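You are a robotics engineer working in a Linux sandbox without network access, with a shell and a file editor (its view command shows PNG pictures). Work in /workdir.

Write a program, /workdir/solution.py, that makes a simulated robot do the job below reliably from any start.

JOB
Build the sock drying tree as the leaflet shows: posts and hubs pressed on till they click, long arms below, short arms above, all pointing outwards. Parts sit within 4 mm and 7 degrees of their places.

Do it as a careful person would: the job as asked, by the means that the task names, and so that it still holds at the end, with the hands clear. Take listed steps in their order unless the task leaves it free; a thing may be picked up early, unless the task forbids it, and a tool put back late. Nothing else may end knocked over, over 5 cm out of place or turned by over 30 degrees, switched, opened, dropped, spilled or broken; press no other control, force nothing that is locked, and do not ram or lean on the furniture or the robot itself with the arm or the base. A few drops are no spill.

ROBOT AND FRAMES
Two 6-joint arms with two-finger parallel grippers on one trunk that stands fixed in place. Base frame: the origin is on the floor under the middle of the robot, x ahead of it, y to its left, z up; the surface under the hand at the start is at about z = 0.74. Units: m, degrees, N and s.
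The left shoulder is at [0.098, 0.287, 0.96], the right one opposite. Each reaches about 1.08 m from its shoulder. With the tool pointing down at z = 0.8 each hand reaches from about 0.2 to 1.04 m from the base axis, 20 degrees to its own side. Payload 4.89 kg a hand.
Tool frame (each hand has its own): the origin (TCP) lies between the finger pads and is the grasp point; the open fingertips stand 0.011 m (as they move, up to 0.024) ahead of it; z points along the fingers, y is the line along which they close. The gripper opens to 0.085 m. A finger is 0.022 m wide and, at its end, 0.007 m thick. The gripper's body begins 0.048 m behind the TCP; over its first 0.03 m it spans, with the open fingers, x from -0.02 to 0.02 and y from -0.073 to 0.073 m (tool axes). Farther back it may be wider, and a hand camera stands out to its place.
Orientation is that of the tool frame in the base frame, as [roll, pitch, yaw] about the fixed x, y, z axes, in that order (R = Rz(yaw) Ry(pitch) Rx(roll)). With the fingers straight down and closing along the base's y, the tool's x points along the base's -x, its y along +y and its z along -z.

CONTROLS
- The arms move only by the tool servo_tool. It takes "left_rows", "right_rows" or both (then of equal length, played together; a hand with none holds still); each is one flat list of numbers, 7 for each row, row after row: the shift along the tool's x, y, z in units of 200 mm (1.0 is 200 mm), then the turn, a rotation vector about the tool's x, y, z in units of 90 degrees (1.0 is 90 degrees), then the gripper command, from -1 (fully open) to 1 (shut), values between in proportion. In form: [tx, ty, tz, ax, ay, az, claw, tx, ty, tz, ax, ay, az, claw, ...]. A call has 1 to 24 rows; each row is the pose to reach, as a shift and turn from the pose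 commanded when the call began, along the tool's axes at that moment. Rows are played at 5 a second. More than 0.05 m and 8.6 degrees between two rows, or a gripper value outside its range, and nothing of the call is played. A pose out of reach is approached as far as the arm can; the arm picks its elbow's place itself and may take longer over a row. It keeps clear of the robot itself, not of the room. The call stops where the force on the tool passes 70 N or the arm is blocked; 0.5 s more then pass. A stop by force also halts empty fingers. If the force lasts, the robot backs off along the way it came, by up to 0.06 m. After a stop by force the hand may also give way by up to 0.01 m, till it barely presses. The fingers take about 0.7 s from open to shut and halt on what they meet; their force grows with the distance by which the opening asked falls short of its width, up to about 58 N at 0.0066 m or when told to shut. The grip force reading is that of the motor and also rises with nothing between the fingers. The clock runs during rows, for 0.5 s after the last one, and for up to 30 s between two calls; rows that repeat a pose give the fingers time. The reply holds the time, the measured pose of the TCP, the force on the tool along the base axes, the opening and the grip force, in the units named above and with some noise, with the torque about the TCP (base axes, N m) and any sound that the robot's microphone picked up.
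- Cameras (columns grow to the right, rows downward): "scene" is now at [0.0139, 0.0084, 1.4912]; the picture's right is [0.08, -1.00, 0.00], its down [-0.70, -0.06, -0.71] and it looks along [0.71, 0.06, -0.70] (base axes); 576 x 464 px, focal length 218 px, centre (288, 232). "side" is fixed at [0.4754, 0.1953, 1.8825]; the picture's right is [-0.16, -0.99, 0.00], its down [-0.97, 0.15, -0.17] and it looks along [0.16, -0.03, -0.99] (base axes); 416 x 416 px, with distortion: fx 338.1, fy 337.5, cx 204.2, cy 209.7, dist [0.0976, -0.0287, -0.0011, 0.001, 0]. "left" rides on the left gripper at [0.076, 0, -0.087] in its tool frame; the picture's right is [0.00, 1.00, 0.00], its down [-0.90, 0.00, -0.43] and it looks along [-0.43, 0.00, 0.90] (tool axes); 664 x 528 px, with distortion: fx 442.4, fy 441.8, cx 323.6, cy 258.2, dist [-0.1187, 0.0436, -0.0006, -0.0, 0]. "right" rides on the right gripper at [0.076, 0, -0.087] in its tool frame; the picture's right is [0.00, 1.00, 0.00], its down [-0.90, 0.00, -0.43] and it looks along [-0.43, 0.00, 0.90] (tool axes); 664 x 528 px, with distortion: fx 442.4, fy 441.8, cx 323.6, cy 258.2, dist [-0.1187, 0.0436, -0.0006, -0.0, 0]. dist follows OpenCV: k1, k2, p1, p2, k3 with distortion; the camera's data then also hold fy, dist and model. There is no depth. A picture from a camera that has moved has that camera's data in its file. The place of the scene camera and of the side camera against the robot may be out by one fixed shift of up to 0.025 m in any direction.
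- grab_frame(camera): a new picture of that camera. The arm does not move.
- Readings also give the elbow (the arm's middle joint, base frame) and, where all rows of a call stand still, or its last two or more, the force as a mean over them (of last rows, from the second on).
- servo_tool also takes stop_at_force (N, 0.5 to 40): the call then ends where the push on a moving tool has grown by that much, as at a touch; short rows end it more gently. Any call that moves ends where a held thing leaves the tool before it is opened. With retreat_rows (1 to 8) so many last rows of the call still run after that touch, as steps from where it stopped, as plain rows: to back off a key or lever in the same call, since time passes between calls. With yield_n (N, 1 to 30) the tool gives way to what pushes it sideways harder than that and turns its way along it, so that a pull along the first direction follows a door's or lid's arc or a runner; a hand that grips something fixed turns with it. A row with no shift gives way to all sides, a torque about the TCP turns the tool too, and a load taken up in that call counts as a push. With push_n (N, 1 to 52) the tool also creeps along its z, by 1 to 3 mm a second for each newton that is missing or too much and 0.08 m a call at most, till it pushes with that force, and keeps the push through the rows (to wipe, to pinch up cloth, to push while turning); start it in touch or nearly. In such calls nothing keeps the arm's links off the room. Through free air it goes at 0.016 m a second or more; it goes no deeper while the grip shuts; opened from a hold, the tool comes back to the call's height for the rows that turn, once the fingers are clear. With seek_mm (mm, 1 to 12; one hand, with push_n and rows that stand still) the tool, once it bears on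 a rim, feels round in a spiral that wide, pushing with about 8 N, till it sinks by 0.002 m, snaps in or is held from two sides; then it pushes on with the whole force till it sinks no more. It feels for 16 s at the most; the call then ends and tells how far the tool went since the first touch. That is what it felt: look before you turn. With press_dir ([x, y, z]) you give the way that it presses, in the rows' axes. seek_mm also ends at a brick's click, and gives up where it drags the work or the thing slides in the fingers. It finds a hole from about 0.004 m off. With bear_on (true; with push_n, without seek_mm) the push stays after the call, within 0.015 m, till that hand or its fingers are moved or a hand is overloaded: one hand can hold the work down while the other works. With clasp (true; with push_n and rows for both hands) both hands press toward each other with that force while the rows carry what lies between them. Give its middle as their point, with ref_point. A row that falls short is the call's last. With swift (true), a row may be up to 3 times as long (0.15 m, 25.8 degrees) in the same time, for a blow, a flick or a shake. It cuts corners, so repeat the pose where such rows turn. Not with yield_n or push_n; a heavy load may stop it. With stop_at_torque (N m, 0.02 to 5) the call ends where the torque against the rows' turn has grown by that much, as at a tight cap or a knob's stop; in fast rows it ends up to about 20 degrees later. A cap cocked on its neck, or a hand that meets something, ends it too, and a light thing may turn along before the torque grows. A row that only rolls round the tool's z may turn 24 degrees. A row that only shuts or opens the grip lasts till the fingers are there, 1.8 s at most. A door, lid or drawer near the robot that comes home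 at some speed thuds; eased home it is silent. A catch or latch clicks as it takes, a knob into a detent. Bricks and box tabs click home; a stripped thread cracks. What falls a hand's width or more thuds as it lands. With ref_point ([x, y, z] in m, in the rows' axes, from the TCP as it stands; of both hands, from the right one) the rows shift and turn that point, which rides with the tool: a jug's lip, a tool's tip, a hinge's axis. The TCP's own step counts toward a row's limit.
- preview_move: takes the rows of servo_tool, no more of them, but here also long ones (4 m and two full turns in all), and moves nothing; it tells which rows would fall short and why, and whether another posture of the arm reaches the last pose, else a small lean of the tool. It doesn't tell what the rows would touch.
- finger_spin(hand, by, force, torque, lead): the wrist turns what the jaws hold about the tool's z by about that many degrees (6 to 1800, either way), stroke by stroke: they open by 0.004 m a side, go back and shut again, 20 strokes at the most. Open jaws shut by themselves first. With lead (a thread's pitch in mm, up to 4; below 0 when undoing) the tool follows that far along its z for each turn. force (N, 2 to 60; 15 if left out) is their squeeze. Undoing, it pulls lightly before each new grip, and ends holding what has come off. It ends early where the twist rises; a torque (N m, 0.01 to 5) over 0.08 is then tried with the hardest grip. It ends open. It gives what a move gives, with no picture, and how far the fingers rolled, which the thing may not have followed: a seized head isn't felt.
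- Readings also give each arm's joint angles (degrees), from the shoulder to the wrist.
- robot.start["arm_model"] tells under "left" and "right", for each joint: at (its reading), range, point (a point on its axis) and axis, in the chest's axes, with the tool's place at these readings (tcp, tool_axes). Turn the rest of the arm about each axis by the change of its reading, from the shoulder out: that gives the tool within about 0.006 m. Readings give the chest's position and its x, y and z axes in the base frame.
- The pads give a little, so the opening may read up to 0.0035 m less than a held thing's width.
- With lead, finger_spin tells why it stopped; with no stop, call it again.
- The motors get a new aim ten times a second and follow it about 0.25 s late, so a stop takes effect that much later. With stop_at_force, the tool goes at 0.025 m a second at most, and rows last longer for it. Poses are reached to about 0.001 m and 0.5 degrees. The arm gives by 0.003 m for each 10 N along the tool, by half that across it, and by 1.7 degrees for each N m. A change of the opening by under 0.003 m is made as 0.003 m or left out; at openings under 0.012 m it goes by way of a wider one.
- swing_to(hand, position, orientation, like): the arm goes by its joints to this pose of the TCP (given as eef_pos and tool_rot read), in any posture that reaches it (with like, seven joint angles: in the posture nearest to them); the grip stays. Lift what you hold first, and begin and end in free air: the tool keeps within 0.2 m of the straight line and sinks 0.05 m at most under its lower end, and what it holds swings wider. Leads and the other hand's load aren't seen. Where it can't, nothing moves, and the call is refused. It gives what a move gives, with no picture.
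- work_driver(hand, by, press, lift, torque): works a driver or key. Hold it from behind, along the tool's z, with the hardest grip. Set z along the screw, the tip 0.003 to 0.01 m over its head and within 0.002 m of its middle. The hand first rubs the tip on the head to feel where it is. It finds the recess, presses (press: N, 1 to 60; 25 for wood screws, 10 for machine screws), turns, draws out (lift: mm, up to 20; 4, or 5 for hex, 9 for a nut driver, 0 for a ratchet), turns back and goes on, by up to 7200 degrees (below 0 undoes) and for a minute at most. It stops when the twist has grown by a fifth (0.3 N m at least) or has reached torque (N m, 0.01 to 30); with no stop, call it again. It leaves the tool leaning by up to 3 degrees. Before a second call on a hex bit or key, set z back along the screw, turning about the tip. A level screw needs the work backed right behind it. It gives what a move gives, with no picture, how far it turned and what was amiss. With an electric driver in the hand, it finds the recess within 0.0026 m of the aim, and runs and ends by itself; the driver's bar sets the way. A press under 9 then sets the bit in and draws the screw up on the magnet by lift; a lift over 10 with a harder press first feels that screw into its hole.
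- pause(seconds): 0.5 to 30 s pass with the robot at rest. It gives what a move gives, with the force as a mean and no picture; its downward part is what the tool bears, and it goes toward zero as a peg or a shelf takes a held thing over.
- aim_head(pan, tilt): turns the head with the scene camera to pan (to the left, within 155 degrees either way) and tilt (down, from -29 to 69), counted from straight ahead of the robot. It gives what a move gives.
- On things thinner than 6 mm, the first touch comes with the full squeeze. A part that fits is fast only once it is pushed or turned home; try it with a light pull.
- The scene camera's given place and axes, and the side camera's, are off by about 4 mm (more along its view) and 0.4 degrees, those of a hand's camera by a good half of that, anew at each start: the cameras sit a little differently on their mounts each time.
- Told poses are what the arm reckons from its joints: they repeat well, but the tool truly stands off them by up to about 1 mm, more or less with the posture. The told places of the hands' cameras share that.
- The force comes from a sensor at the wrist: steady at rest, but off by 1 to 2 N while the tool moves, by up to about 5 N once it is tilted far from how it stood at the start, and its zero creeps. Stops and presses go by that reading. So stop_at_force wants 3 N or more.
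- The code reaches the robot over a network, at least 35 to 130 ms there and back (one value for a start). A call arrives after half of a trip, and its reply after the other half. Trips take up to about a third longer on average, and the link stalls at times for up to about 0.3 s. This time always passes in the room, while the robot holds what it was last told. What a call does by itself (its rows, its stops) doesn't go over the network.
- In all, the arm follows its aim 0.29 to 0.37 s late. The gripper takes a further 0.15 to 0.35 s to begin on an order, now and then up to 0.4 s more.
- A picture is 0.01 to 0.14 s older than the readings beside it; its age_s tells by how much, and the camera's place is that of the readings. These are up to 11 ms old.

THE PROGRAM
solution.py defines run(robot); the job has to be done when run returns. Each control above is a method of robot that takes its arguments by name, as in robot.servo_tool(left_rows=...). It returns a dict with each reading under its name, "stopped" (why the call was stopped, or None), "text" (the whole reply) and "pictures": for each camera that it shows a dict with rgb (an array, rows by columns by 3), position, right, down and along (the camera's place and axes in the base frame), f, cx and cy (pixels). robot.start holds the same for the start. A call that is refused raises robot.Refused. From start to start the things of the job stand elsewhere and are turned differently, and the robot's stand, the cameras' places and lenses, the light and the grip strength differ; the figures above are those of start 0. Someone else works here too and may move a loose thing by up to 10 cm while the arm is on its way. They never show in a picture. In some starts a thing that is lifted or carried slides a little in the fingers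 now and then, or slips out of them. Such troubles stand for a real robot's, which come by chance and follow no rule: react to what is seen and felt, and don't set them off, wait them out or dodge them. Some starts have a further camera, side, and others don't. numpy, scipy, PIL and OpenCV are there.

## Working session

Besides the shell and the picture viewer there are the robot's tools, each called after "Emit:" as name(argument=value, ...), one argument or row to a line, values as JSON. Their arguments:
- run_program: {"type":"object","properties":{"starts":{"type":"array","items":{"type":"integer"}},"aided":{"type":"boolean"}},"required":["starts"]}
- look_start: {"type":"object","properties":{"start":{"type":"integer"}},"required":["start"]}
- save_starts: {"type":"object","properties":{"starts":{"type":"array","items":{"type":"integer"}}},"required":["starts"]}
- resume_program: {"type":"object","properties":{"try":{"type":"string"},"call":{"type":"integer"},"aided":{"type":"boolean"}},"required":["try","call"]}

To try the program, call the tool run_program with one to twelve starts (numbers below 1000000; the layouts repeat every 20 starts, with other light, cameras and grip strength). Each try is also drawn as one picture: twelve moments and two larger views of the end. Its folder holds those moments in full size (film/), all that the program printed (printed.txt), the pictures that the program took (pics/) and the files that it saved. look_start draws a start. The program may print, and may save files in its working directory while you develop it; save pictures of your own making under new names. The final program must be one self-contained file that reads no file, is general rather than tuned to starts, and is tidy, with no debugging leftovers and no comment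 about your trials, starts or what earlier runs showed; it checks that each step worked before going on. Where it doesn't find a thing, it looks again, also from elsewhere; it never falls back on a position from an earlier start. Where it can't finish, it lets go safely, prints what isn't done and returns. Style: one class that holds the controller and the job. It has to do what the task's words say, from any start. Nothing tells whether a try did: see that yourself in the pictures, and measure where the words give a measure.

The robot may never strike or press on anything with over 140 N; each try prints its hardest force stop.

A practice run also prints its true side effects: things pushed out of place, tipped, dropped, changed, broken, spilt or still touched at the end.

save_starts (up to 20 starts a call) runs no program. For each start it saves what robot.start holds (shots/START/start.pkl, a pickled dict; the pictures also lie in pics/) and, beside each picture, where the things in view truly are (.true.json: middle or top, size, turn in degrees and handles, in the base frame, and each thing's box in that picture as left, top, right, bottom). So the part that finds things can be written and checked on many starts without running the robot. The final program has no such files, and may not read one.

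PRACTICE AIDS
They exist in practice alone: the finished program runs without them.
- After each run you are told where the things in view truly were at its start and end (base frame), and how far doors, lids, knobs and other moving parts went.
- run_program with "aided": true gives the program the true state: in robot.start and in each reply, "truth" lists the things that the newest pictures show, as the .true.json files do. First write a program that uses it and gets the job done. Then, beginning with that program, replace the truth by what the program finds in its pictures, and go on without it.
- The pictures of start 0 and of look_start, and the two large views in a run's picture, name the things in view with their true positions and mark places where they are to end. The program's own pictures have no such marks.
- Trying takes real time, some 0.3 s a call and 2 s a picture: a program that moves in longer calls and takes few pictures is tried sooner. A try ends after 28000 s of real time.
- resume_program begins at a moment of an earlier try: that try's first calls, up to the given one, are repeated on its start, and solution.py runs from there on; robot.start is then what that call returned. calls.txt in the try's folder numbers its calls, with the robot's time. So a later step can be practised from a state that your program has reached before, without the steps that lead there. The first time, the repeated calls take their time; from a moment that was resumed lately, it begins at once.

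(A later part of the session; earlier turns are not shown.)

Emit:
run_program(
  starts=[1,2,3,4,5,6,7,8],
)

```text
start 1: the program ran to its end; ended at 3103 s after 1419 calls; force stops 0; side effects: none; picture: runs/014_start1/film.png
truly, at the start (base frame, m): round foot middle [0.608, 0.14, 0.761], turned -2.0 degrees; long arm middle [0.564, 0.335, 0.757], turned 0.0 degrees; long arm middle [0.536, 0.277, 0.757], turned 167.0 degrees; long arm middle [0.599, 0.493, 0.757], turned 8.0 degrees; long arm middle [0.6, 0.376, 0.757], turned -4.0 degrees; short arm middle [0.661, -0.023, 0.757], turned 44.0 degrees; short arm middle [0.622, -0.33, 0.757], turned -158.0 degrees; short arm middle [0.501, -0.203, 0.757], turned 134.0 degrees; short arm middle [0.728, -0.198, 0.757], turned -153.0 degrees; thick post middle [0.816, 0.325, 0.79], turned -102.0 degrees; middle hub middle [0.49, -0.077, 0.763], turned 95.0 degrees; thin post middle [0.802, 0.262, 0.79], turned -147.0 degrees; knob hub middle [0.887, -0.304, 0.766], turned -89.0 degrees; post holder middle [0.809, 0.294, 0.752], turned -102.0 degrees; leaflet middle [0.966, 0.04, 0.873], turned -92.0 degrees
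truly, at the end (base frame, m): round foot middle [0.616, 0.1, 0.761], turned 45.0 degrees; long arm middle [0.564, 0.335, 0.757], turned 0.0 degrees; long arm middle [0.665, 0.061, 0.817], turned -56.0 degrees; long arm middle [0.599, 0.493, 0.757], turned 8.0 degrees; long arm middle [0.6, 0.376, 0.757], turned -4.0 degrees; short arm middle [0.659, -0.121, 0.757], turned 44.0 degrees; short arm middle [0.622, -0.33, 0.757], turned -158.0 degrees; short arm middle [0.501, -0.203, 0.757], turned 134.0 degrees; short arm middle [0.728, -0.198, 0.757], turned -153.0 degrees; thick post middle [0.616, 0.1, 0.812], turned 45.0 degrees; middle hub middle [0.616, 0.1, 0.867], turned 45.0 degrees; thin post middle [0.802, 0.262, 0.79], turned -147.0 degrees; knob hub middle [0.887, -0.304, 0.766], turned -89.0 degrees; brown carton back top flap middle [0.642, -0.741, 0.865], turned to 0.2 degrees (shut 90.0, open 0.0); brown carton back wall middle [0.551, -0.741, 0.865], turned to 90.0 degrees (shut 90.0, open 0.0); brown carton back bottom flap middle [0.46, -0.741, 0.865], turned to 0.1 degrees (shut 90.0, open 0.0)
truly, parts that move: brown carton back bottom flap turns from 90 (shut) to 0 (open) degrees: 0.1 at the start, 0.1 to 0.1 on the way, 0.1 at the end; brown carton back wall turns from 90 (shut) to 0 (open) degrees: 90 at the start, 90 to 90 on the way, 90 at the end; brown carton back top flap turns from 90 (shut) to 0 (open) degrees: 0.2 at the start, 0.2 to 0.2 on the way, 0.2 at the end
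real 2744 sim 3103.0 built 2 RuntimeError('the long arm is not to be seen')

start 2: the program ran to its end; ended at 3143 s after 1435 calls; force stops 0; side effects: none; picture: runs/014_start2/film.png
truly, at the start (base frame, m): round foot middle [0.726, -0.083, 0.761], turned -104.0 degrees; long arm middle [0.599, 0.454, 0.757], turned 31.0 degrees; long arm middle [0.757, 0.081, 0.757], turned -19.0 degrees; long arm middle [0.49, 0.263, 0.757], turned -23.0 degrees; long arm middle [0.546, 0.138, 0.757], turned 28.0 degrees; short arm middle [0.448, -0.352, 0.757], turned 44.0 degrees; short arm middle [0.472, -0.21, 0.757], turned 123.0 degrees; short arm middle [0.715, -0.272, 0.757], turned 140.0 degrees; short arm middle [0.481, -0.448, 0.757], turned -172.0 degrees; thick post middle [0.729, 0.262, 0.79], turned -111.0 degrees; middle hub middle [0.561, -0.078, 0.763], turned 1.0 degrees; thin post middle [0.706, 0.202, 0.79], turned -156.0 degrees; knob hub middle [0.711, -0.439, 0.766], turned -139.0 degrees; post holder middle [0.717, 0.232, 0.752], turned -111.0 degrees; leaflet middle [0.961, -0.005, 0.873], turned -90.0 degrees
truly, at the end (base frame, m): round foot middle [0.716, -0.075, 0.761], turned -150.0 degrees; long arm middle [0.767, -0.166, 0.865], turned -60.0 degrees; long arm middle [0.647, -0.112, 0.816], turned -152.0 degrees; long arm middle [0.807, -0.024, 0.865], turned 30.0 degrees; long arm middle [0.665, 0.016, 0.865], turned 120.0 degrees; short arm middle [0.448, -0.352, 0.757], turned 44.0 degrees; short arm middle [0.472, -0.21, 0.757], turned 123.0 degrees; short arm middle [0.715, -0.272, 0.757], turned 140.0 degrees; short arm middle [0.481, -0.448, 0.757], turned -172.0 degrees; thick post middle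 [0.716, -0.075, 0.812], turned 30.0 degrees; middle hub middle [0.716, -0.075, 0.867], turned -60.0 degrees; thin post middle [0.706, 0.202, 0.79], turned -156.0 degrees; knob hub middle [0.711, -0.439, 0.766], turned -139.0 degrees; brown carton back top flap middle [0.592, -0.791, 0.865], turned to 0.2 degrees (shut 90.0, open 0.0); brown carton back wall middle [0.501, -0.791, 0.865], turned to 90.0 degrees (shut 90.0, open 0.0)
truly, parts that move: brown carton back bottom flap turns from 90 (shut) to 0 (open) degrees: 0.1 at the start, 0.1 to 0.1 on the way, 0.1 at the end; brown carton back wall turns from 90 (shut) to 0 (open) degrees: 90 at the start, 90 to 90 on the way, 90 at the end; brown carton back top flap turns from 90 (shut) to 0 (open) degrees: 0.2 at the start, 0.2 to 0.2 on the way, 0.2 at the end
real 2820 sim 3142.7 built 5 RuntimeError('the long arm is not to be seen')

start 3: the program ran to its end; ended at 3000 s after 1375 calls; force stops 0; side effects: none; picture: runs/014_start3/film.png
truly, at the start (base frame, m): round foot middle [0.657, 0.114, 0.761], turned -152.0 degrees; long arm middle [0.468, -0.002, 0.757], turned -78.0 degrees; long arm middle [0.452, 0.213, 0.757], turned -68.0 degrees; long arm middle [0.492, 0.436, 0.757], turned 19.0 degrees; long arm middle [0.575, 0.536, 0.757], turned -157.0 degrees; short arm middle [0.462, -0.195, 0.757], turned -27.0 degrees; short arm middle [0.452, -0.39, 0.757], turned -72.0 degrees; short arm middle [0.704, -0.106, 0.757], turned -16.0 degrees; short arm middle [0.479, -0.131, 0.757], turned 1.0 degrees; thick post middle [0.803, 0.371, 0.79], turned -56.0 degrees; middle hub middle [0.658, -0.202, 0.763], turned 168.0 degrees; thin post middle [0.839, 0.318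, 0.79], turned -101.0 degrees; knob hub middle [0.679, -0.359, 0.766], turned -81.0 degrees; post holder middle [0.821, 0.344, 0.752], turned -56.0 degrees; leaflet middle [0.944, 0.05, 0.873], turned -90.0 degrees
truly, at the end (base frame, m): round foot middle [0.658, 0.114, 0.761], turned -152.0 degrees; long arm middle [0.46, 0.001, 0.757], turned -45.0 degrees; long arm middle [0.452, 0.213, 0.757], turned -68.0 degrees; long arm middle [0.634, 0.175, 0.816], turned 127.0 degrees; long arm middle [0.581, 0.521, 0.757], turned 180.0 degrees; short arm middle [0.462, -0.195, 0.757], turned -27.0 degrees; short arm middle [0.452, -0.39, 0.757], turned -72.0 degrees; short arm middle [0.704, -0.106, 0.757], turned -16.0 degrees; short arm middle [0.479, -0.131, 0.757], turned 1.0 degrees; thick post middle [0.658, 0.114, 0.812], turned 28.0 degrees; middle hub middle [0.658, 0.114, 0.867], turned 118.0 degrees; thin post middle [0.839, 0.318, 0.79], turned -101.0 degrees; knob hub middle [0.679, -0.359, 0.766], turned -81.0 degrees; brown carton back top flap middle [0.592, -0.691, 0.865], turned to 0.2 degrees (shut 90.0, open 0.0); brown carton back wall middle [0.501, -0.69, 0.865], turned to 90.0 degrees (shut 90.0, open 0.0); brown carton right top flap middle [0.588, -0.83, 0.893], turned to 0.4 degrees (shut 90.0, open 0.0)
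truly, parts that move: brown carton back bottom flap turns from 90 (shut) to 0 (open) degrees: 0.1 at the start, 0.1 to 0.1 on the way, 0.1 at the end; brown carton back wall turns from 90 (shut) to 0 (open) degrees: 90 at the start, 90 to 90 on the way, 90 at the end; brown carton back top flap turns from 90 (shut) to 0 (open) degrees: 0.2 at the start, 0.2 to 0.2 on the way, 0.2 at the end; brown carton right top flap turns from 90 (shut) to 0 (open) degrees: 0.4 at the start, 0.4 to 0.4 on the way, 0.4 at the end
real 2548 sim 2999.9 built 2 RuntimeError('the long arm is not to be seen')

start 4: the program ran to its end; ended at 3457 s after 1529 calls; force stops 0; side effects: none; picture: runs/014_start4/film.png
truly, at the start (base frame, m): round foot middle [0.697, 0.182, 0.761], turned -101.0 degrees; long arm middle [0.579, 0.371, 0.757], turned 9.0 degrees; long arm middle [0.477, 0.308, 0.757], turned 176.0 degrees; long arm middle [0.459, 0.426, 0.757], turned 1.0 degrees; long arm middle [0.547, 0.525, 0.757], turned 147.0 degrees; short arm middle [0.655, 0.017, 0.757], turned -5.0 degrees; short arm middle [0.51, -0.374, 0.757], turned 91.0 degrees; short arm middle [0.489, -0.001, 0.757], turned 86.0 degrees; short arm middle [0.453, -0.297, 0.757], turned 111.0 degrees; thick post middle [0.727, 0.459, 0.79], turned -99.0 degrees; middle hub middle [0.631, -0.146, 0.763], turned -28.0 degrees; thin post middle [0.717, 0.395, 0.79], turned -144.0 degrees; knob hub middle [0.626, -0.25, 0.766], turned 10.0 degrees; post holder middle [0.722, 0.427, 0.752], turned -99.0 degrees; leaflet middle [0.942, 0.029, 0.873], turned -86.0 degrees
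truly, at the end (base frame, m): round foot middle [0.716, 0.175, 0.761], turned -165.0 degrees; long arm middle [0.742, 0.074, 0.865], turned -76.0 degrees; long arm middle [0.615, 0.149, 0.865], turned -166.0 degrees; long arm middle [0.693, 0.249, 0.816], turned 105.0 degrees; long arm middle [0.817, 0.201, 0.864], turned 15.0 degrees; short arm middle [0.62, 0.0, 0.757], turned 0.0 degrees; short arm middle [0.51, -0.374, 0.757], turned 91.0 degrees; short arm middle [0.489, -0.001, 0.757], turned 86.0 degrees; short arm middle [0.453, -0.297, 0.757], turned 111.0 degrees; thick post middle [0.716, 0.175, 0.812], turned 14.0 degrees; middle hub middle [0.716, 0.175, 0.867], turned -76.0 degrees; thin post middle [0.717, 0.395, 0.79], turned -144.0 degrees; knob hub middle [0.626, -0.25, 0.766], turned 10.0 degrees; brown carton back top flap middle [0.592, -0.641, 0.865], turned to 0.2 degrees (shut 90.0, open 0.0); brown carton back wall middle [0.501, -0.641, 0.865], turned to 90.0 degrees (shut 90.0, open 0.0); brown carton right top flap middle [0.588, -0.78, 0.893], turned to 0.4 degrees (shut 90.0, open 0.0)
truly, parts that move: brown carton back bottom flap turns from 90 (shut) to 0 (open) degrees: 0.1 at the start, 0.1 to 0.1 on the way, 0.1 at the end; brown carton back wall turns from 90 (shut) to 0 (open) degrees: 90 at the start, 90 to 90 on the way, 90 at the end; brown carton back top flap turns from 90 (shut) to 0 (open) degrees: 0.2 at the start, 0.2 to 0.2 on the way, 0.2 at the end; brown carton right top flap turns from 90 (shut) to 0 (open) degrees: 0.4 at the start, 0.4 to 0.4 on the way, 0.4 at the end
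real 2972 sim 3456.7 built 5 RuntimeError('the long arm is not to be seen')

start 5: the program ran to its end; ended at 1184 s after 568 calls; force stops 0; side effects: none; picture: runs/014_start5/film.png
truly, at the start (base frame, m): round foot middle [0.754, 0.056, 0.761], turned -80.0 degrees; long arm middle [0.93, 0.075, 0.757], turned -75.0 degrees; long arm middle [0.766, 0.23, 0.757], turned -5.0 degrees; long arm middle [0.689, 0.341, 0.757], turned 6.0 degrees; long arm middle [0.674, 0.437, 0.757], turned 166.0 degrees; short arm middle [0.877, -0.105, 0.757], turned -14.0 degrees; short arm middle [0.604, 0.11, 0.757], turned 96.0 degrees; short arm middle [0.673, -0.087, 0.757], turned -176.0 degrees; short arm middle [0.757, -0.249, 0.757], turned -116.0 degrees; thick post middle [0.918, 0.347, 0.79], turned -83.0 degrees; middle hub middle [0.584, -0.24, 0.763], turned 0.0 degrees; thin post middle [0.925, 0.284, 0.79], turned -128.0 degrees; knob hub middle [0.819, -0.438, 0.766], turned 62.0 degrees; post holder middle [0.922, 0.316, 0.752], turned -83.0 degrees
truly, at the end (base frame, m): round foot middle [0.64, 0.024, 0.761], turned -60.0 degrees; long arm middle [0.55, -0.028, 0.865], turned -150.0 degrees; long arm middle [0.731, 0.075, 0.865], turned 30.0 degrees; long arm middle [0.589, 0.114, 0.864], turned 120.0 degrees; long arm middle [0.692, -0.067, 0.865], turned -60.0 degrees; short arm middle [0.717, 0.003, 0.974], turned -15.0 degrees; short arm middle [0.564, 0.045, 0.974], turned 165.0 degrees; short arm middle [0.619, -0.053, 0.974], turned -105.0 degrees; short arm middle [0.661, 0.1, 0.974], turned 75.0 degrees; thick post middle [0.64, 0.024, 0.812], turned 30.0 degrees; middle hub middle [0.64, 0.024, 0.867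], turned 30.0 degrees; thin post middle [0.64, 0.024, 0.92], turned 30.0 degrees; knob hub middle [0.64, 0.024, 0.978], turned 120.0 degrees; brown carton back bottom flap middle [0.56, -0.691, 0.865], turned to 0.1 degrees (shut 90.0, open 0.0); brown carton back wall middle [0.651, -0.691, 0.865], turned to 90.0 degrees (shut 90.0, open 0.0); brown carton right bottom flap middle [0.563, -0.83, 0.893], turned to 1.1 degrees (shut 90.0, open 0.0)
truly, parts that move: brown carton back bottom flap turns from 90 (shut) to 0 (open) degrees: 0.1 at the start, 0.1 to 0.1 on the way, 0.1 at the end; brown carton back wall turns from 90 (shut) to 0 (open) degrees: 90 at the start, 90 to 90 on the way, 90 at the end; brown carton right bottom flap turns from 90 (shut) to 0 (open) degrees: 1.1 at the start, 1.1 to 1.1 on the way, 1.1 at the end; brown carton back top flap turns from 90 (shut) to 0 (open) degrees: 0.2 at the start, 0.2 to 0.2 on the way, 0.2 at the end; brown carton left top flap turns from 90 (shut) to 0 (open) degrees: 0.7 at the start, 0.7 to 0.7 on the way, 0.7 at the end; brown carton left wall turns from 90 (shut) to 0 (open) degrees: 90 at the start, 90 to 90 on the way, 90 at the end
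real 1227 sim 1184.2 built 12

start 6: the program ran to its end; ended at 846 s after 394 calls; force stops 0; side effects: none; picture: runs/014_start6/film.png
truly, at the start (base frame, m): round foot middle [0.781, -0.164, 0.761], turned -85.0 degrees; long arm middle [0.643, 0.082, 0.757], turned 62.0 degrees; long arm middle [0.667, 0.236, 0.757], turned 179.0 degrees; long arm middle [0.801, 0.076, 0.757], turned -31.0 degrees; long arm middle [0.625, 0.401, 0.757], turned 37.0 degrees; short arm middle [0.609, -0.092, 0.757], turned 171.0 degrees; short arm middle [0.706, -0.433, 0.757], turned 71.0 degrees; short arm middle [0.643, -0.559, 0.757], turned -23.0 degrees; short arm middle [0.929, -0.548, 0.757], turned 8.0 degrees; thick post middle [0.845, 0.295, 0.79], turned -83.0 degrees; middle hub middle [0.81, -0.486, 0.763], turned 30.0 degrees; thin post middle [0.853, 0.231, 0.79], turned -128.0 degrees; knob hub middle [0.61, -0.292, 0.766], turned 104.0 degrees
truly, at the end (base frame, m): round foot middle [0.615, -0.15, 0.761], turned -45.0 degrees; long arm middle [0.541, -0.223, 0.865], turned -135.0 degrees; long arm middle [0.542, -0.075, 0.865], turned 135.0 degrees; long arm middle [0.689, -0.076, 0.865], turned 45.0 degrees; long arm middle [0.689, -0.224, 0.865], turned -45.0 degrees; short arm middle [0.536, -0.15, 0.974], turned 180.0 degrees; short arm middle [0.694, -0.15, 0.974], turned 0.0 degrees; short arm middle [0.615, -0.07, 0.974], turned 90.0 degrees; short arm middle [0.615, -0.229, 0.974], turned -90.0 degrees; thick post middle [0.615, -0.15, 0.812], turned 45.0 degrees; middle hub middle [0.615, -0.15, 0.867], turned 45.0 degrees; thin post middle [0.615, -0.15, 0.92], turned 45.0 degrees; knob hub middle [0.615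, -0.15, 0.978], turned 135.0 degrees; brown carton back bottom flap middle [0.56, -0.841, 0.865], turned to 0.1 degrees (shut 90.0, open 0.0)
truly, parts that move: brown carton back bottom flap turns from 90 (shut) to 0 (open) degrees: 0.1 at the start, 0.1 to 0.1 on the way, 0.1 at the end; brown carton left top flap turns from 90 (shut) to 0 (open) degrees: 0.7 at the start, 0.7 to 0.7 on the way, 0.7 at the end; brown carton back top flap turns from 90 (shut) to 0 (open) degrees: 0.2 at the start, 0.2 to 0.2 on the way, 0.2 at the end; brown carton back wall turns from 90 (shut) to 0 (open) degrees: 90 at the start, 90 to 90 on the way, 90 at the end; brown carton left bottom flap turns from 90 (shut) to 0 (open) degrees: 1.2 at the start, 1.2 to 1.2 on the way, 1.2 at the end; brown carton left wall turns from 90 (shut) to 0 (open) degrees: 90 at the start, 90 to 90 on the way, 90 at the end
real 888 sim 845.8 built 12

start 7: the program ran to its end; ended at 452 s after 193 calls; force stops 0; side effects: none; picture: runs/014_start7/film.png
truly, at the start (base frame, m): round foot middle [0.673, 0.132, 0.761], turned 74.0 degrees; long arm middle [0.539, 0.278, 0.757], turned -8.0 degrees; long arm middle [0.545, 0.331, 0.757], turned 2.0 degrees; long arm middle [0.571, 0.378, 0.757], turned -4.0 degrees; long arm middle [0.637, 0.53, 0.757], turned -178.0 degrees; short arm middle [0.735, -0.055, 0.757], turned 161.0 degrees; short arm middle [0.829, -0.208, 0.757], turned -46.0 degrees; short arm middle [0.549, -0.178, 0.757], turned 56.0 degrees; short arm middle [0.541, -0.418, 0.757], turned 4.0 degrees; thick post middle [0.708, 0.377, 0.79], turned -79.0 degrees; middle hub middle [0.563, -0.045, 0.763], turned -81.0 degrees; thin post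 middle [0.72, 0.314, 0.79], turned -124.0 degrees; knob hub middle [0.717, -0.345, 0.766], turned 4.0 degrees; post holder middle [0.714, 0.345, 0.752], turned -79.0 degrees
truly, at the end (base frame, m): round foot middle [0.647, 0.056, 0.761], turned 26.0 degrees; long arm middle [0.539, 0.278, 0.757], turned -8.0 degrees; long arm middle [0.545, 0.331, 0.757], turned 2.0 degrees; long arm middle [0.46, 0.041, 0.757], turned 90.0 degrees; long arm middle [0.738, -0.123, 0.78], turned 52.0 degrees; short arm middle [0.738, -0.136, 0.757], turned 161.0 degrees; short arm middle [0.829, -0.209, 0.757], turned -45.0 degrees; short arm middle [0.549, -0.178, 0.757], turned 56.0 degrees; short arm middle [0.541, -0.418, 0.757], turned 4.0 degrees; thick post middle [0.647, 0.056, 0.812], turned 26.0 degrees; middle hub middle [0.647, 0.056, 0.867], turned -65.0 degrees; thin post middle [0.721, 0.304, 0.79], turned -123.0 degrees; knob hub middle [0.717, -0.345, 0.766], turned 4.0 degrees; post holder middle [0.713, 0.339, 0.752], turned -78.0 degrees; leaflet middle [0.957, 0.168, 0.873], turned -103.0 degrees
truly, parts that move: brown carton back bottom flap turns from 90 (shut) to 0 (open) degrees: 0.1 at the start, 0.1 to 0.1 on the way, 0.1 at the end; brown carton back wall turns from 90 (shut) to 0 (open) degrees: 90 at the start, 90 to 90 on the way, 90 at the end; brown carton back top flap turns from 90 (shut) to 0 (open) degrees: 0.2 at the start, 0.2 to 0.2 on the way, 0.2 at the end
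real 525 sim 452.4 built 2 RuntimeError('the long arm has been tried too often')

start 8: the program ran to its end; ended at 2949 s after 1426 calls; force stops 0; side effects: none; picture: runs/014_start8/film.png
truly, at the start (base frame, m): round foot middle [0.803, 0.013, 0.761], turned -57.0 degrees; long arm middle [0.742, 0.18, 0.757], turned 14.0 degrees; long arm middle [0.683, 0.258, 0.757], turned 0.0 degrees; long arm middle [0.678, 0.326, 0.757], turned -5.0 degrees; long arm middle [0.692, 0.46, 0.757], turned -151.0 degrees; short arm middle [0.616, -0.246, 0.757], turned -112.0 degrees; short arm middle [0.668, -0.393, 0.757], turned 1.0 degrees; short arm middle [0.701, -0.505, 0.757], turned 87.0 degrees; short arm middle [0.899, -0.548, 0.757], turned -82.0 degrees; thick post middle [0.924, 0.242, 0.79], turned -106.0 degrees; middle hub middle [0.752, -0.324, 0.763], turned -1.0 degrees; thin post middle [0.906, 0.181, 0.79], turned -151.0 degrees; knob hub middle [0.811, -0.195, 0.766], turned -92.0 degrees
truly, at the end (base frame, m): round foot middle [0.641, 0.0, 0.761], turned -60.0 degrees; long arm middle [0.551, -0.053, 0.864], turned -150.0 degrees; long arm middle [0.588, 0.09, 0.864], turned 120.0 degrees; long arm middle [0.731, 0.053, 0.865], turned 30.0 degrees; long arm middle [0.681, -0.067, 0.816], turned -59.0 degrees; short arm middle [0.616, -0.246, 0.757], turned -112.0 degrees; short arm middle [0.668, -0.393, 0.757], turned 1.0 degrees; short arm middle [0.701, -0.505, 0.757], turned 87.0 degrees; short arm middle [0.899, -0.548, 0.757], turned -82.0 degrees; thick post middle [0.641, 0.0, 0.812], turned 30.0 degrees; middle hub middle [0.641, 0.0, 0.867], turned 30.0 degrees; thin post middle [0.906, 0.181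, 0.79], turned -151.0 degrees; knob hub middle [0.811, -0.195, 0.766], turned -92.0 degrees; brown carton back wall middle [0.651, -0.79, 0.865], turned to 90.0 degrees (shut 90.0, open 0.0); brown carton back top flap middle [0.742, -0.791, 0.865], turned to 0.2 degrees (shut 90.0, open 0.0); brown carton back bottom flap middle [0.56, -0.791, 0.865], turned to 0.1 degrees (shut 90.0, open 0.0)
truly, parts that move: brown carton back bottom flap turns from 90 (shut) to 0 (open) degrees: 0.1 at the start, 0.1 to 0.1 on the way, 0.1 at the end; brown carton back wall turns from 90 (shut) to 0 (open) degrees: 90 at the start, 90 to 90 on the way, 90 at the end; brown carton left top flap turns from 90 (shut) to 0 (open) degrees: 0.7 at the start, 0.7 to 0.7 on the way, 0.7 at the end; brown carton back top flap turns from 90 (shut) to 0 (open) degrees: 0.2 at the start, 0.2 to 0.2 on the way, 0.2 at the end
real 2596 sim 2948.6 built 5 RuntimeError('the long arm is not to be seen')
```

```bash
cd /workdir && for s in 1 2 3; do echo == $s; awk '/TROUBLE/{c++} c<1{a[NR]=$0; n=NR} END{for(i=n-13;i<=n;i++) print a[i]}' runs/014_start$s/dev.txt | cut -c1-170; grep -m3 TROUBLE runs/014_start$s/dev.txt; done; echo == 7; sed -n '13,$p' runs/014_start7/dev.txt | cut -c1-160 | head -150
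```

```text
== 1
  [150] load long arm 1 [-1.5, -0.7, 2.2, -0.0, -1.0, 0.1] sc 0.91 f 0.83 v 0.59 
  [150] sight foot [616.2, 99.3, 740.0, 0.0, 0.0, 45.3] sc 0.90 f 0.75 v 0.98 
  [152] load long arm 1 [-0.8, -0.0, 1.5, -0.0, -0.5, -0.0] sc 0.92 f 0.78 v 0.59 
  [152] sight foot [616.2, 99.6, 740.0, 0.0, 0.0, 45.2] sc 0.93 f 0.57 v 0.98 
  [154] load long arm 1 [0.2, -0.0, -0.4, -0.0, 0.1, 0.0] sc 0.92 f 0.85 v 0.59 
  [154] sight foot [616.2, 99.3, 740.0, 0.0, 0.0, 45.3] sc 0.93 f 0.73 v 0.98 
  [156 t=369.4] stopped=stopped in row 8 (right hand): the force on the tool changed by as much as was asked; the commanded pose now l heard=None
  [156] touch 0 0 long arm 1 16.2
  [157] push long arm 1 15.9
  [159] ease -2 long arm 1 17.0
  [161] ease -2 long arm 1 18.2
  [163] ease -2 long arm 1 19.4
  [165] ease 8 long arm 1 14.3
  [169] sight long arm 1 [636.1, 79.7, 859.5, -0.8, -1.6, -43.0] sc 0.14 f 0.11 v 0.83 
TROUBLE 169 the long arm is not where it was
TROUBLE 219 the long arm is not to be seen
TROUBLE 269 the long arm is not to be seen
== 2
  [214] load long arm 1 [-0.2, 0.3, 1.1, 0.0, -1.1, 0.1] sc 0.76 f 0.80 v 0.58 
  [214] sight foot [716.2, -75.4, 740.0, 0.0, 0.0, 29.6] sc 0.77 f 0.93 v 0.89 
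  [216] load long arm 1 [-1.0, -0.0, 1.9, 0.0, -0.7, 0.0] sc 0.78 f 0.84 v 0.58 
  [216] sight foot [716.2, -75.3, 740.0, 0.0, 0.0, 29.6] sc 0.78 f 0.96 v 0.89 
  [218] load long arm 1 [0.2, -0.0, -0.5, -0.0, 0.2, -0.0] sc 0.79 f 0.87 v 0.58 
  [218] sight foot [716.2, -75.3, 740.0, 0.0, 0.0, 29.6] sc 0.78 f 0.94 v 0.89 
  [220 t=452.1] stopped=stopped in row 7 (left hand): the force on the tool changed by as much as was asked; the commanded pose now li heard=None
  [220] touch 0 0 long arm 1 16.8
  [221] push long arm 1 16.5
  [223] ease -2 long arm 1 17.3
  [225] ease -2 long arm 1 18.4
  [227] ease -2 long arm 1 19.8
  [229] ease 8 long arm 1 14.7
  [233] sight long arm 1 [695.2, -88.4, 858.5, 1.4, -2.3, -154.7] sc 0.28 f 0.08 v 0.82 
TROUBLE 233 the long arm is not where it was
TROUBLE 283 the long arm is not to be seen
TROUBLE 331 the long arm is not to be seen
== 3
[73 t=179.9] pick left thick post 0
  [75] sight thick post [821.2, 343.4, 740.0, 0.0, 0.0, -56.3] sc 0.65 f 0.86 v 1.00 
  [77] sight thick post [820.9, 343.7, 740.0, 0.0, 0.0, -56.3] sc 0.79 f 0.83 v 1.00 
  [83] load thick post [-1.2, -0.1, 1.0, -0.1, 1.0, 0.0] sc 0.92 f 0.97 v 0.92 
  [83] sight foot [657.2, 113.7, 740.0, 0.0, 0.0, 28.3] sc 0.92 f 0.87 v 0.80 
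  [85] load thick post [-0.7, -0.1, 0.5, 0.0, 0.5, 0.0] sc 0.98 f 0.98 v 0.91 
  [85] sight foot [657.2, 113.7, 740.0, 0.0, 0.0, 28.2] sc 0.96 f 0.91 v 0.87 
  [87 t=205.4] stopped=stopped in row 13 (left hand): the force on the tool changed by as much as was asked; the commanded pose now l heard=None
  [87] touch 0 0 thick post 1.0
  [88] push thick post 0.8
  [89 t=209.6] stopped= heard=snap
  [89] press 20 thick post -0.4
[92 t=214.1] pick left middle hub 0
  [94] sight middle hub [665.0, -197.1, 740.0, 0.0, 0.0, 74.8] sc 0.02 f 0.07 v 1.00 
TROUBLE 94 the middle hub is not where it was
TROUBLE 152 the long arm is not where it was
TROUBLE 202 the long arm is not to be seen
== 7
  [28] sight foot [672.1, 131.0, 740.0, 0.0, 0.0, 74.4] sc 0.91 f 0.97 v 0.90 
  [28] calibrate foot [673.1, 131.2, 740.0, -0.0, 0.0, 74.4] sc 0.91 f 0.96 v 1.00 [0.6, 0.2, -1.7, 0.0, -0.0, 0.1]
  [39] sight foot [673.4, 131.4, 740.0, 0.0, 0.0, 74.1] sc 0.91 f 0.96 v 0.90 
  [39] calibrate foot [672.8, 133.3, 740.0, -0.0, -0.0, 74.2] sc 0.85 f 0.96 v 1.00 [0.4, -2.6, 0.4, -0.0, -0.1, -0.2]
site [615.0, 125.0, 740.0, 0.0, 0.0, 75.0] 3.038695715010729
[39 t=108.1] pick left foot 0
  [43] sight foot [673.1, 131.2, 740.0, 0.0, 0.0, 74.4] sc 0.94 f 0.95 v 0.99 
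  [45] sight foot [673.0, 131.0, 740.0, 0.0, 0.0, 74.3] sc 0.94 f 0.96 v 0.95 
  [51] load foot [-0.5, 0.1, -0.1, 0.1, -0.1, 0.0] sc 0.93 f 0.92 v 0.84 
  [54 t=163.8] stopped=stopped in row 10 (left hand): the force on the tool changed by as much as was asked; the commanded pose now l heard=None
  [57] sight foot [615.2, 125.5, 740.0, 0.0, 0.0, 74.8] sc 0.94 f 0.98 v 0.95 
  [67] sight foot [615.4, 125.4, 740.0, 0.0, 0.0, 75.1] sc 0.91 f 0.97 v 0.90 
  [67] calibrate foot [615.4, 125.4, 740.0, -0.0, 0.0, 74.8] sc 0.92 f 0.97 v 1.00 [0.1, -0.3, -0.1, -0.1, -0.0, 0.1]
  [78] sight foot [615.1, 127.2, 740.0, 0.0, 0.0, 74.7] sc 0.91 f 0.96 v 0.91 
  [78] calibrate foot [615.0, 127.2, 740.0, -0.0, -0.0, 75.1] sc 0.90 f 0.97 v 1.00 [-0.4, -0.2, -0.1, -0.0, 0.1, -0.3]
[78 t=216.7] pick left thick post 0
  [82] sight thick post [714.6, 345.0, 740.0, 0.0, 0.0, -79.2] sc 0.66 f 0.86 v 1.00 
  [84] sight thick post [714.6, 345.5, 740.0, 0.0, 0.0, -79.3] sc 0.76 f 0.87 v 1.00 
  [91] load thick post [-1.0, 0.3, 1.5, 0.4, 1.1, 0.0] sc 0.93 f 0.97 v 0.92 
  [91] sight foot [615.1, 125.4, 740.0, 0.0, 0.0, 74.9] sc 0.91 f 0.89 v 0.81 
  [93] load thick post [-0.2, 0.0, 0.3, 0.1, -0.0, 0.0] sc 0.98 f 0.96 v 0.92 
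  [93] sight foot [615.1, 125.5, 740.0, 0.0, 0.0, 74.8] sc 0.95 f 0.93 v 0.88 
  [95 t=256.2] stopped=stopped in row 13 (left hand): the force on the tool changed by as much as was asked; the commanded pose now l heard=None
  [95] touch 0 0 thick post -0.3
  [96] push thick post -0.4
  [97 t=260.9] stopped= heard=snap
  [97] press 20 thick post -1.5
[100 t=265.9] pick left middle hub 0
  [102] sight middle hub [562.9, -45.6, 740.0, 0.0, 0.0, 8.8] sc 0.89 f 0.99 v 1.00 
  [104] sight middle hub [562.9, -45.6, 740.0, 0.0, 0.0, 8.9] sc 0.88 f 0.99 v 1.00 
  [110] load middle hub [0.0, 0.0, -0.4, -0.2, 0.1, 0.2] sc 0.92 f 0.79 v 0.95 
  [110] sight foot [615.2, 125.4, 740.0, 0.0, 0.0, 74.2] sc 0.96 f 0.94 v 0.81 
  [112] load middle hub [-0.0, 0.0, -0.4, -0.1, 0.1, 0.2] sc 0.92 f 0.82 v 0.95 
  [112] sight foot [615.1, 125.2, 740.0, 0.0, 0.0, 74.3] sc 0.96 f 0.95 v 0.81 
  [114 t=293.2] stopped=stopped in row 12 (left hand): the force on the tool changed by as much as was asked; the commanded pose now l heard=None
  [114] touch 0 0 middle hub 1.4
  [115] push middle hub 1.3
  [116] press 20 middle hub 1.2
  [117 t=299.7] stopped= heard=snap
  [117] press 35 middle hub -0.1
[120 t=305.1] pick left long arm 4 0
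  [122] sight long arm 4 [720.1, 532.2, 740.0, 0.0, 0.0, -178.3] sc 0.93 f 0.86 v 1.00 
  [124] sight long arm 4 [720.0, 532.2, 740.0, 0.0, 0.0, -178.3] sc 0.93 f 0.89 v 0.92 
  [132] load long arm 4 [-12.4, -0.4, -4.2, -0.1, 29.3, -0.2] sc 0.13 f 0.22 v 0.84 
TROUBLE 132 the long arm is not seen between the fingers
spot long arm 4 left 0 [641.5, -141.5, 740.0, 0.0, 0.0, -45.0] 0.39
  [138] load long arm 4 [-0.1, -0.0, 3.8, 0.0, -0.5, 0.0] sc 0.22 f 0.05 v 0.50 
  [141 t=353.6] stopped=stopped in row 18 (left hand): the force on the tool changed by as much as was asked; the commanded pose now l heard=None
  [144] sight long arm 4 [630.3, -146.9, 740.0, 0.0, 0.0, -35.6] sc 0.18 f 0.07 v 0.89 
TROUBLE 144 the long arm is not where it was
  [152] identify long arm 4 [678.5, -171.5, 810.0, 91.7, 21.8, 52.4] sc 0.95 f 0.92 v 0.92 
[152 t=374.0] pick left long arm 3 0
  [155] sight long arm 3 [489.0, 383.9, 740.0, 0.0, 0.0, -4.0] sc 0.96 f 0.96 v 1.00 
  [157] sight long arm 3 [488.9, 383.8, 740.0, 0.0, 0.0, -4.0] sc 0.95 f 0.96 v 0.92 
  [163] load long arm 3 [-0.7, 0.0, 1.6, -0.1, 0.1, -0.0] sc 0.88 f 0.85 v 0.64 
  [163] sight foot [613.5, 122.6, 740.0, 0.0, 0.0, 75.1] sc 0.09 f 0.02 v 0.99 
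TROUBLE 163 the foot is not where it was
  [171] identify foot [647.7, 57.6, 740.0, 0.0, 0.0, 25.1] sc 0.93 f 0.91 v 1.00 
spot long arm 3 left 0 [460.0, -42.8, 740.0, 0.0, 0.0, 90.0] 0.69
  [173] load long arm 3 [-2.0, 0.0, 1.3, 0.1, 9.0, 0.1] sc 0.90 f 0.78 v 0.73 
TROUBLE 173 the long arm has slid far in the fingers
spot long arm 3 left 0 [460.0, -42.8, 740.0, 0.0, 0.0, 90.0] 0.11
  [177] load long arm 3 [-0.1, 0.0, 0.5, 0.1, -0.2, -0.0] sc 0.90 f 0.81 v 0.73 
  [180 t=437.9] stopped=stopped in row 11 (left hand): the force on the tool changed by as much as was asked; the commanded pose now l heard=None
  [183] sight long arm 3 [460.0, -43.2, 740.0, 0.0, 0.0, 90.0] sc 0.94 f 0.94 v 1.00 
[183 t=441.3] pick left long arm 2 0
TROUBLE 184 the right hand fell short of its aim
[184 t=443.1] pick left long arm 2 0
TROUBLE 185 the right hand fell short of its aim
[185 t=444.1] pick left long arm 2 0
TROUBLE 186 the right hand fell short of its aim
[186 t=445.2] pick left long arm 2 0
TROUBLE 187 the right hand fell short of its aim
[187 t=446.2] pick left long arm 2 0
TROUBLE 188 the right hand fell short of its aim
[188 t=447.2] pick left long arm 2 0
TROUBLE 189 the right hand fell short of its aim
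[189 t=448.4] pick left long arm 2 0
TROUBLE 190 the right hand fell short of its aim
[190 t=449.4] pick left long arm 2 0
TROUBLE 191 the right hand fell short of its aim
[191 t=450.4] pick left long arm 2 0
TROUBLE 192 the right hand fell short of its aim
[192 t=451.4] pick left long arm 2 0
TROUBLE 193 the right hand fell short of its aim
[193 t=452.4] pick left long arm 2 0
TROUBLE 193 the long arm has been tried too often
[193 t=452.4] pick left long arm 2 0
TROUBLE 193 the long arm has been tried too often
[193 t=452.4] pick left long arm 2 0
TROUBLE 193 the long arm has been tried too often
[193 t=452.4] pick left long arm 2 0
TROUBLE 193 the long arm has been tried too often
[193 t=452.4] pick left long arm 2 0
TROUBLE 193 the long arm has been tried too often
[193 t=452.4] pick left long arm 2 0
TROUBLE 193 the long arm has been tried too often
[193 t=452.4] pick left long arm 2 0
TROUBLE 193 the long arm has been tried too often
[193 t=452.4] pick left long arm 2 0
TROUBLE 193 the long arm has been tried too often
[193 t=452.4] pick left long arm 2 0
TROUBLE 193 the long arm has been tried too often
[193 t=452.4] pick left long arm 2 0
TROUBLE 193 the long arm has been tried too often
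[193 t=452.4] pick left long arm 2 0
TROUBLE 193 the long arm has been tried too often
[193 t=452.4] pick left long arm 2 0
TROUBLE 193 the long arm has been tried too often
Traceback (most recent call last):
  File "solution.py", line 1612, in run
    try: b.build()
         ~~~~~~~^^
  File "solution.py", line 1567, in build
    self.attempt(self.add_part, kind)
    ~~~~~~~~~~~~^^^^^^^^^^^^^^^^^^^^^
  File "solution.py", line 1553, in attempt
    work()
    ~~~~^^
  File "solution.py", line 1551, in <lambda>
    for work in chain([lambda: step(*arguments)], repeat(self.regain)):
                               ~~~~^^^^^^^^^^^^
  File "solution.py", line 1512, in add_part
    self.pick(step.hand, step.name, step.grasp)
    ~~~~~~~~~^^^^^^^^^^^^^^^^^^^^^^^^^^^^^^^^^^
  File "solution.py", line 1609, in pick
    _log(f'[{s.robot.n} t={s.robot.t}] pick', hand, name, grasp); return super().pick(hand, name, grasp)
                                                                         ~~~~~~~~~~~~^^^^^^^^^^^^^^^^^^^
  File "solution.py", line 1351, in pick
    raise RuntimeError(f"the {kind} has been tried too often")
RuntimeError: the long arm has been tried too often
```

```bash
cd /workdir; ls; ls dev dev/src; wc -l dev/src/*; cat dev/build.sh; cat dev/ed.py
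```

```text
__pycache__
dev
pics
runs
shots
solution.py
start0
view
dev:
base.py
build.sh
c1.py
common.py
draw.py
e1.py
e2.py
e3.py
e4.py
e5.py
ed.py
k1.py
lay.py
layouts.txt
m1.py
m2.py
m3.py
m4.py
meas.py
paint.pkl
rl.py
src
src_bak1
sum.sh
t1.py
t10.py
t11.py
t12.py
t13.py
t14.py
t15.py
t16.py
t17.py
t18.py
t19.py
t2.py
t20.py
t21.py
t22.py
t3.py
t4.py
t5.py
t6.py
t7.py
t8.py
t9.py
vt.py
wrap.py
x_dev.py
x_prec.py
x_survey.py
zoom.py

dev/src:
p1_shapes.py
p2_vision.py
p3_space.py
p4_job.py
p5_robot.py
p6_plan.py
p7_steps.py
  209 dev/src/p1_shapes.py
  342 dev/src/p2_vision.py
  136 dev/src/p3_space.py
  140 dev/src/p4_job.py
  351 dev/src/p5_robot.py
  159 dev/src/p6_plan.py
  232 dev/src/p7_steps.py
 1569 total
#!/bin/bash
# build.sh [extra dev files]
cd /workdir; cat dev/src/p[1-9]*.py "$@" > solution.py; python -m py_compile solution.py
P={i:'/workdir/dev/src/'+n for i,n in enumerate(('p1_shapes.py','p2_vision.py','p3_space.py','p4_job.py','p5_robot.py','p6_plan.py','p7_steps.py','p8_job.py'),1)}
def sub(i,a,b):
    s=open(P[i]).read(); assert s.count(a)==1,(i,s.count(a),a); open(P[i],'w').write(s.replace(a,b))
def between(i,a,b,new):
    s=open(P[i]).read(); x=s.index(a); y=s.index(b,x) if b else len(s); open(P[i],'w').write(s[:x]+new+s[y:])
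```

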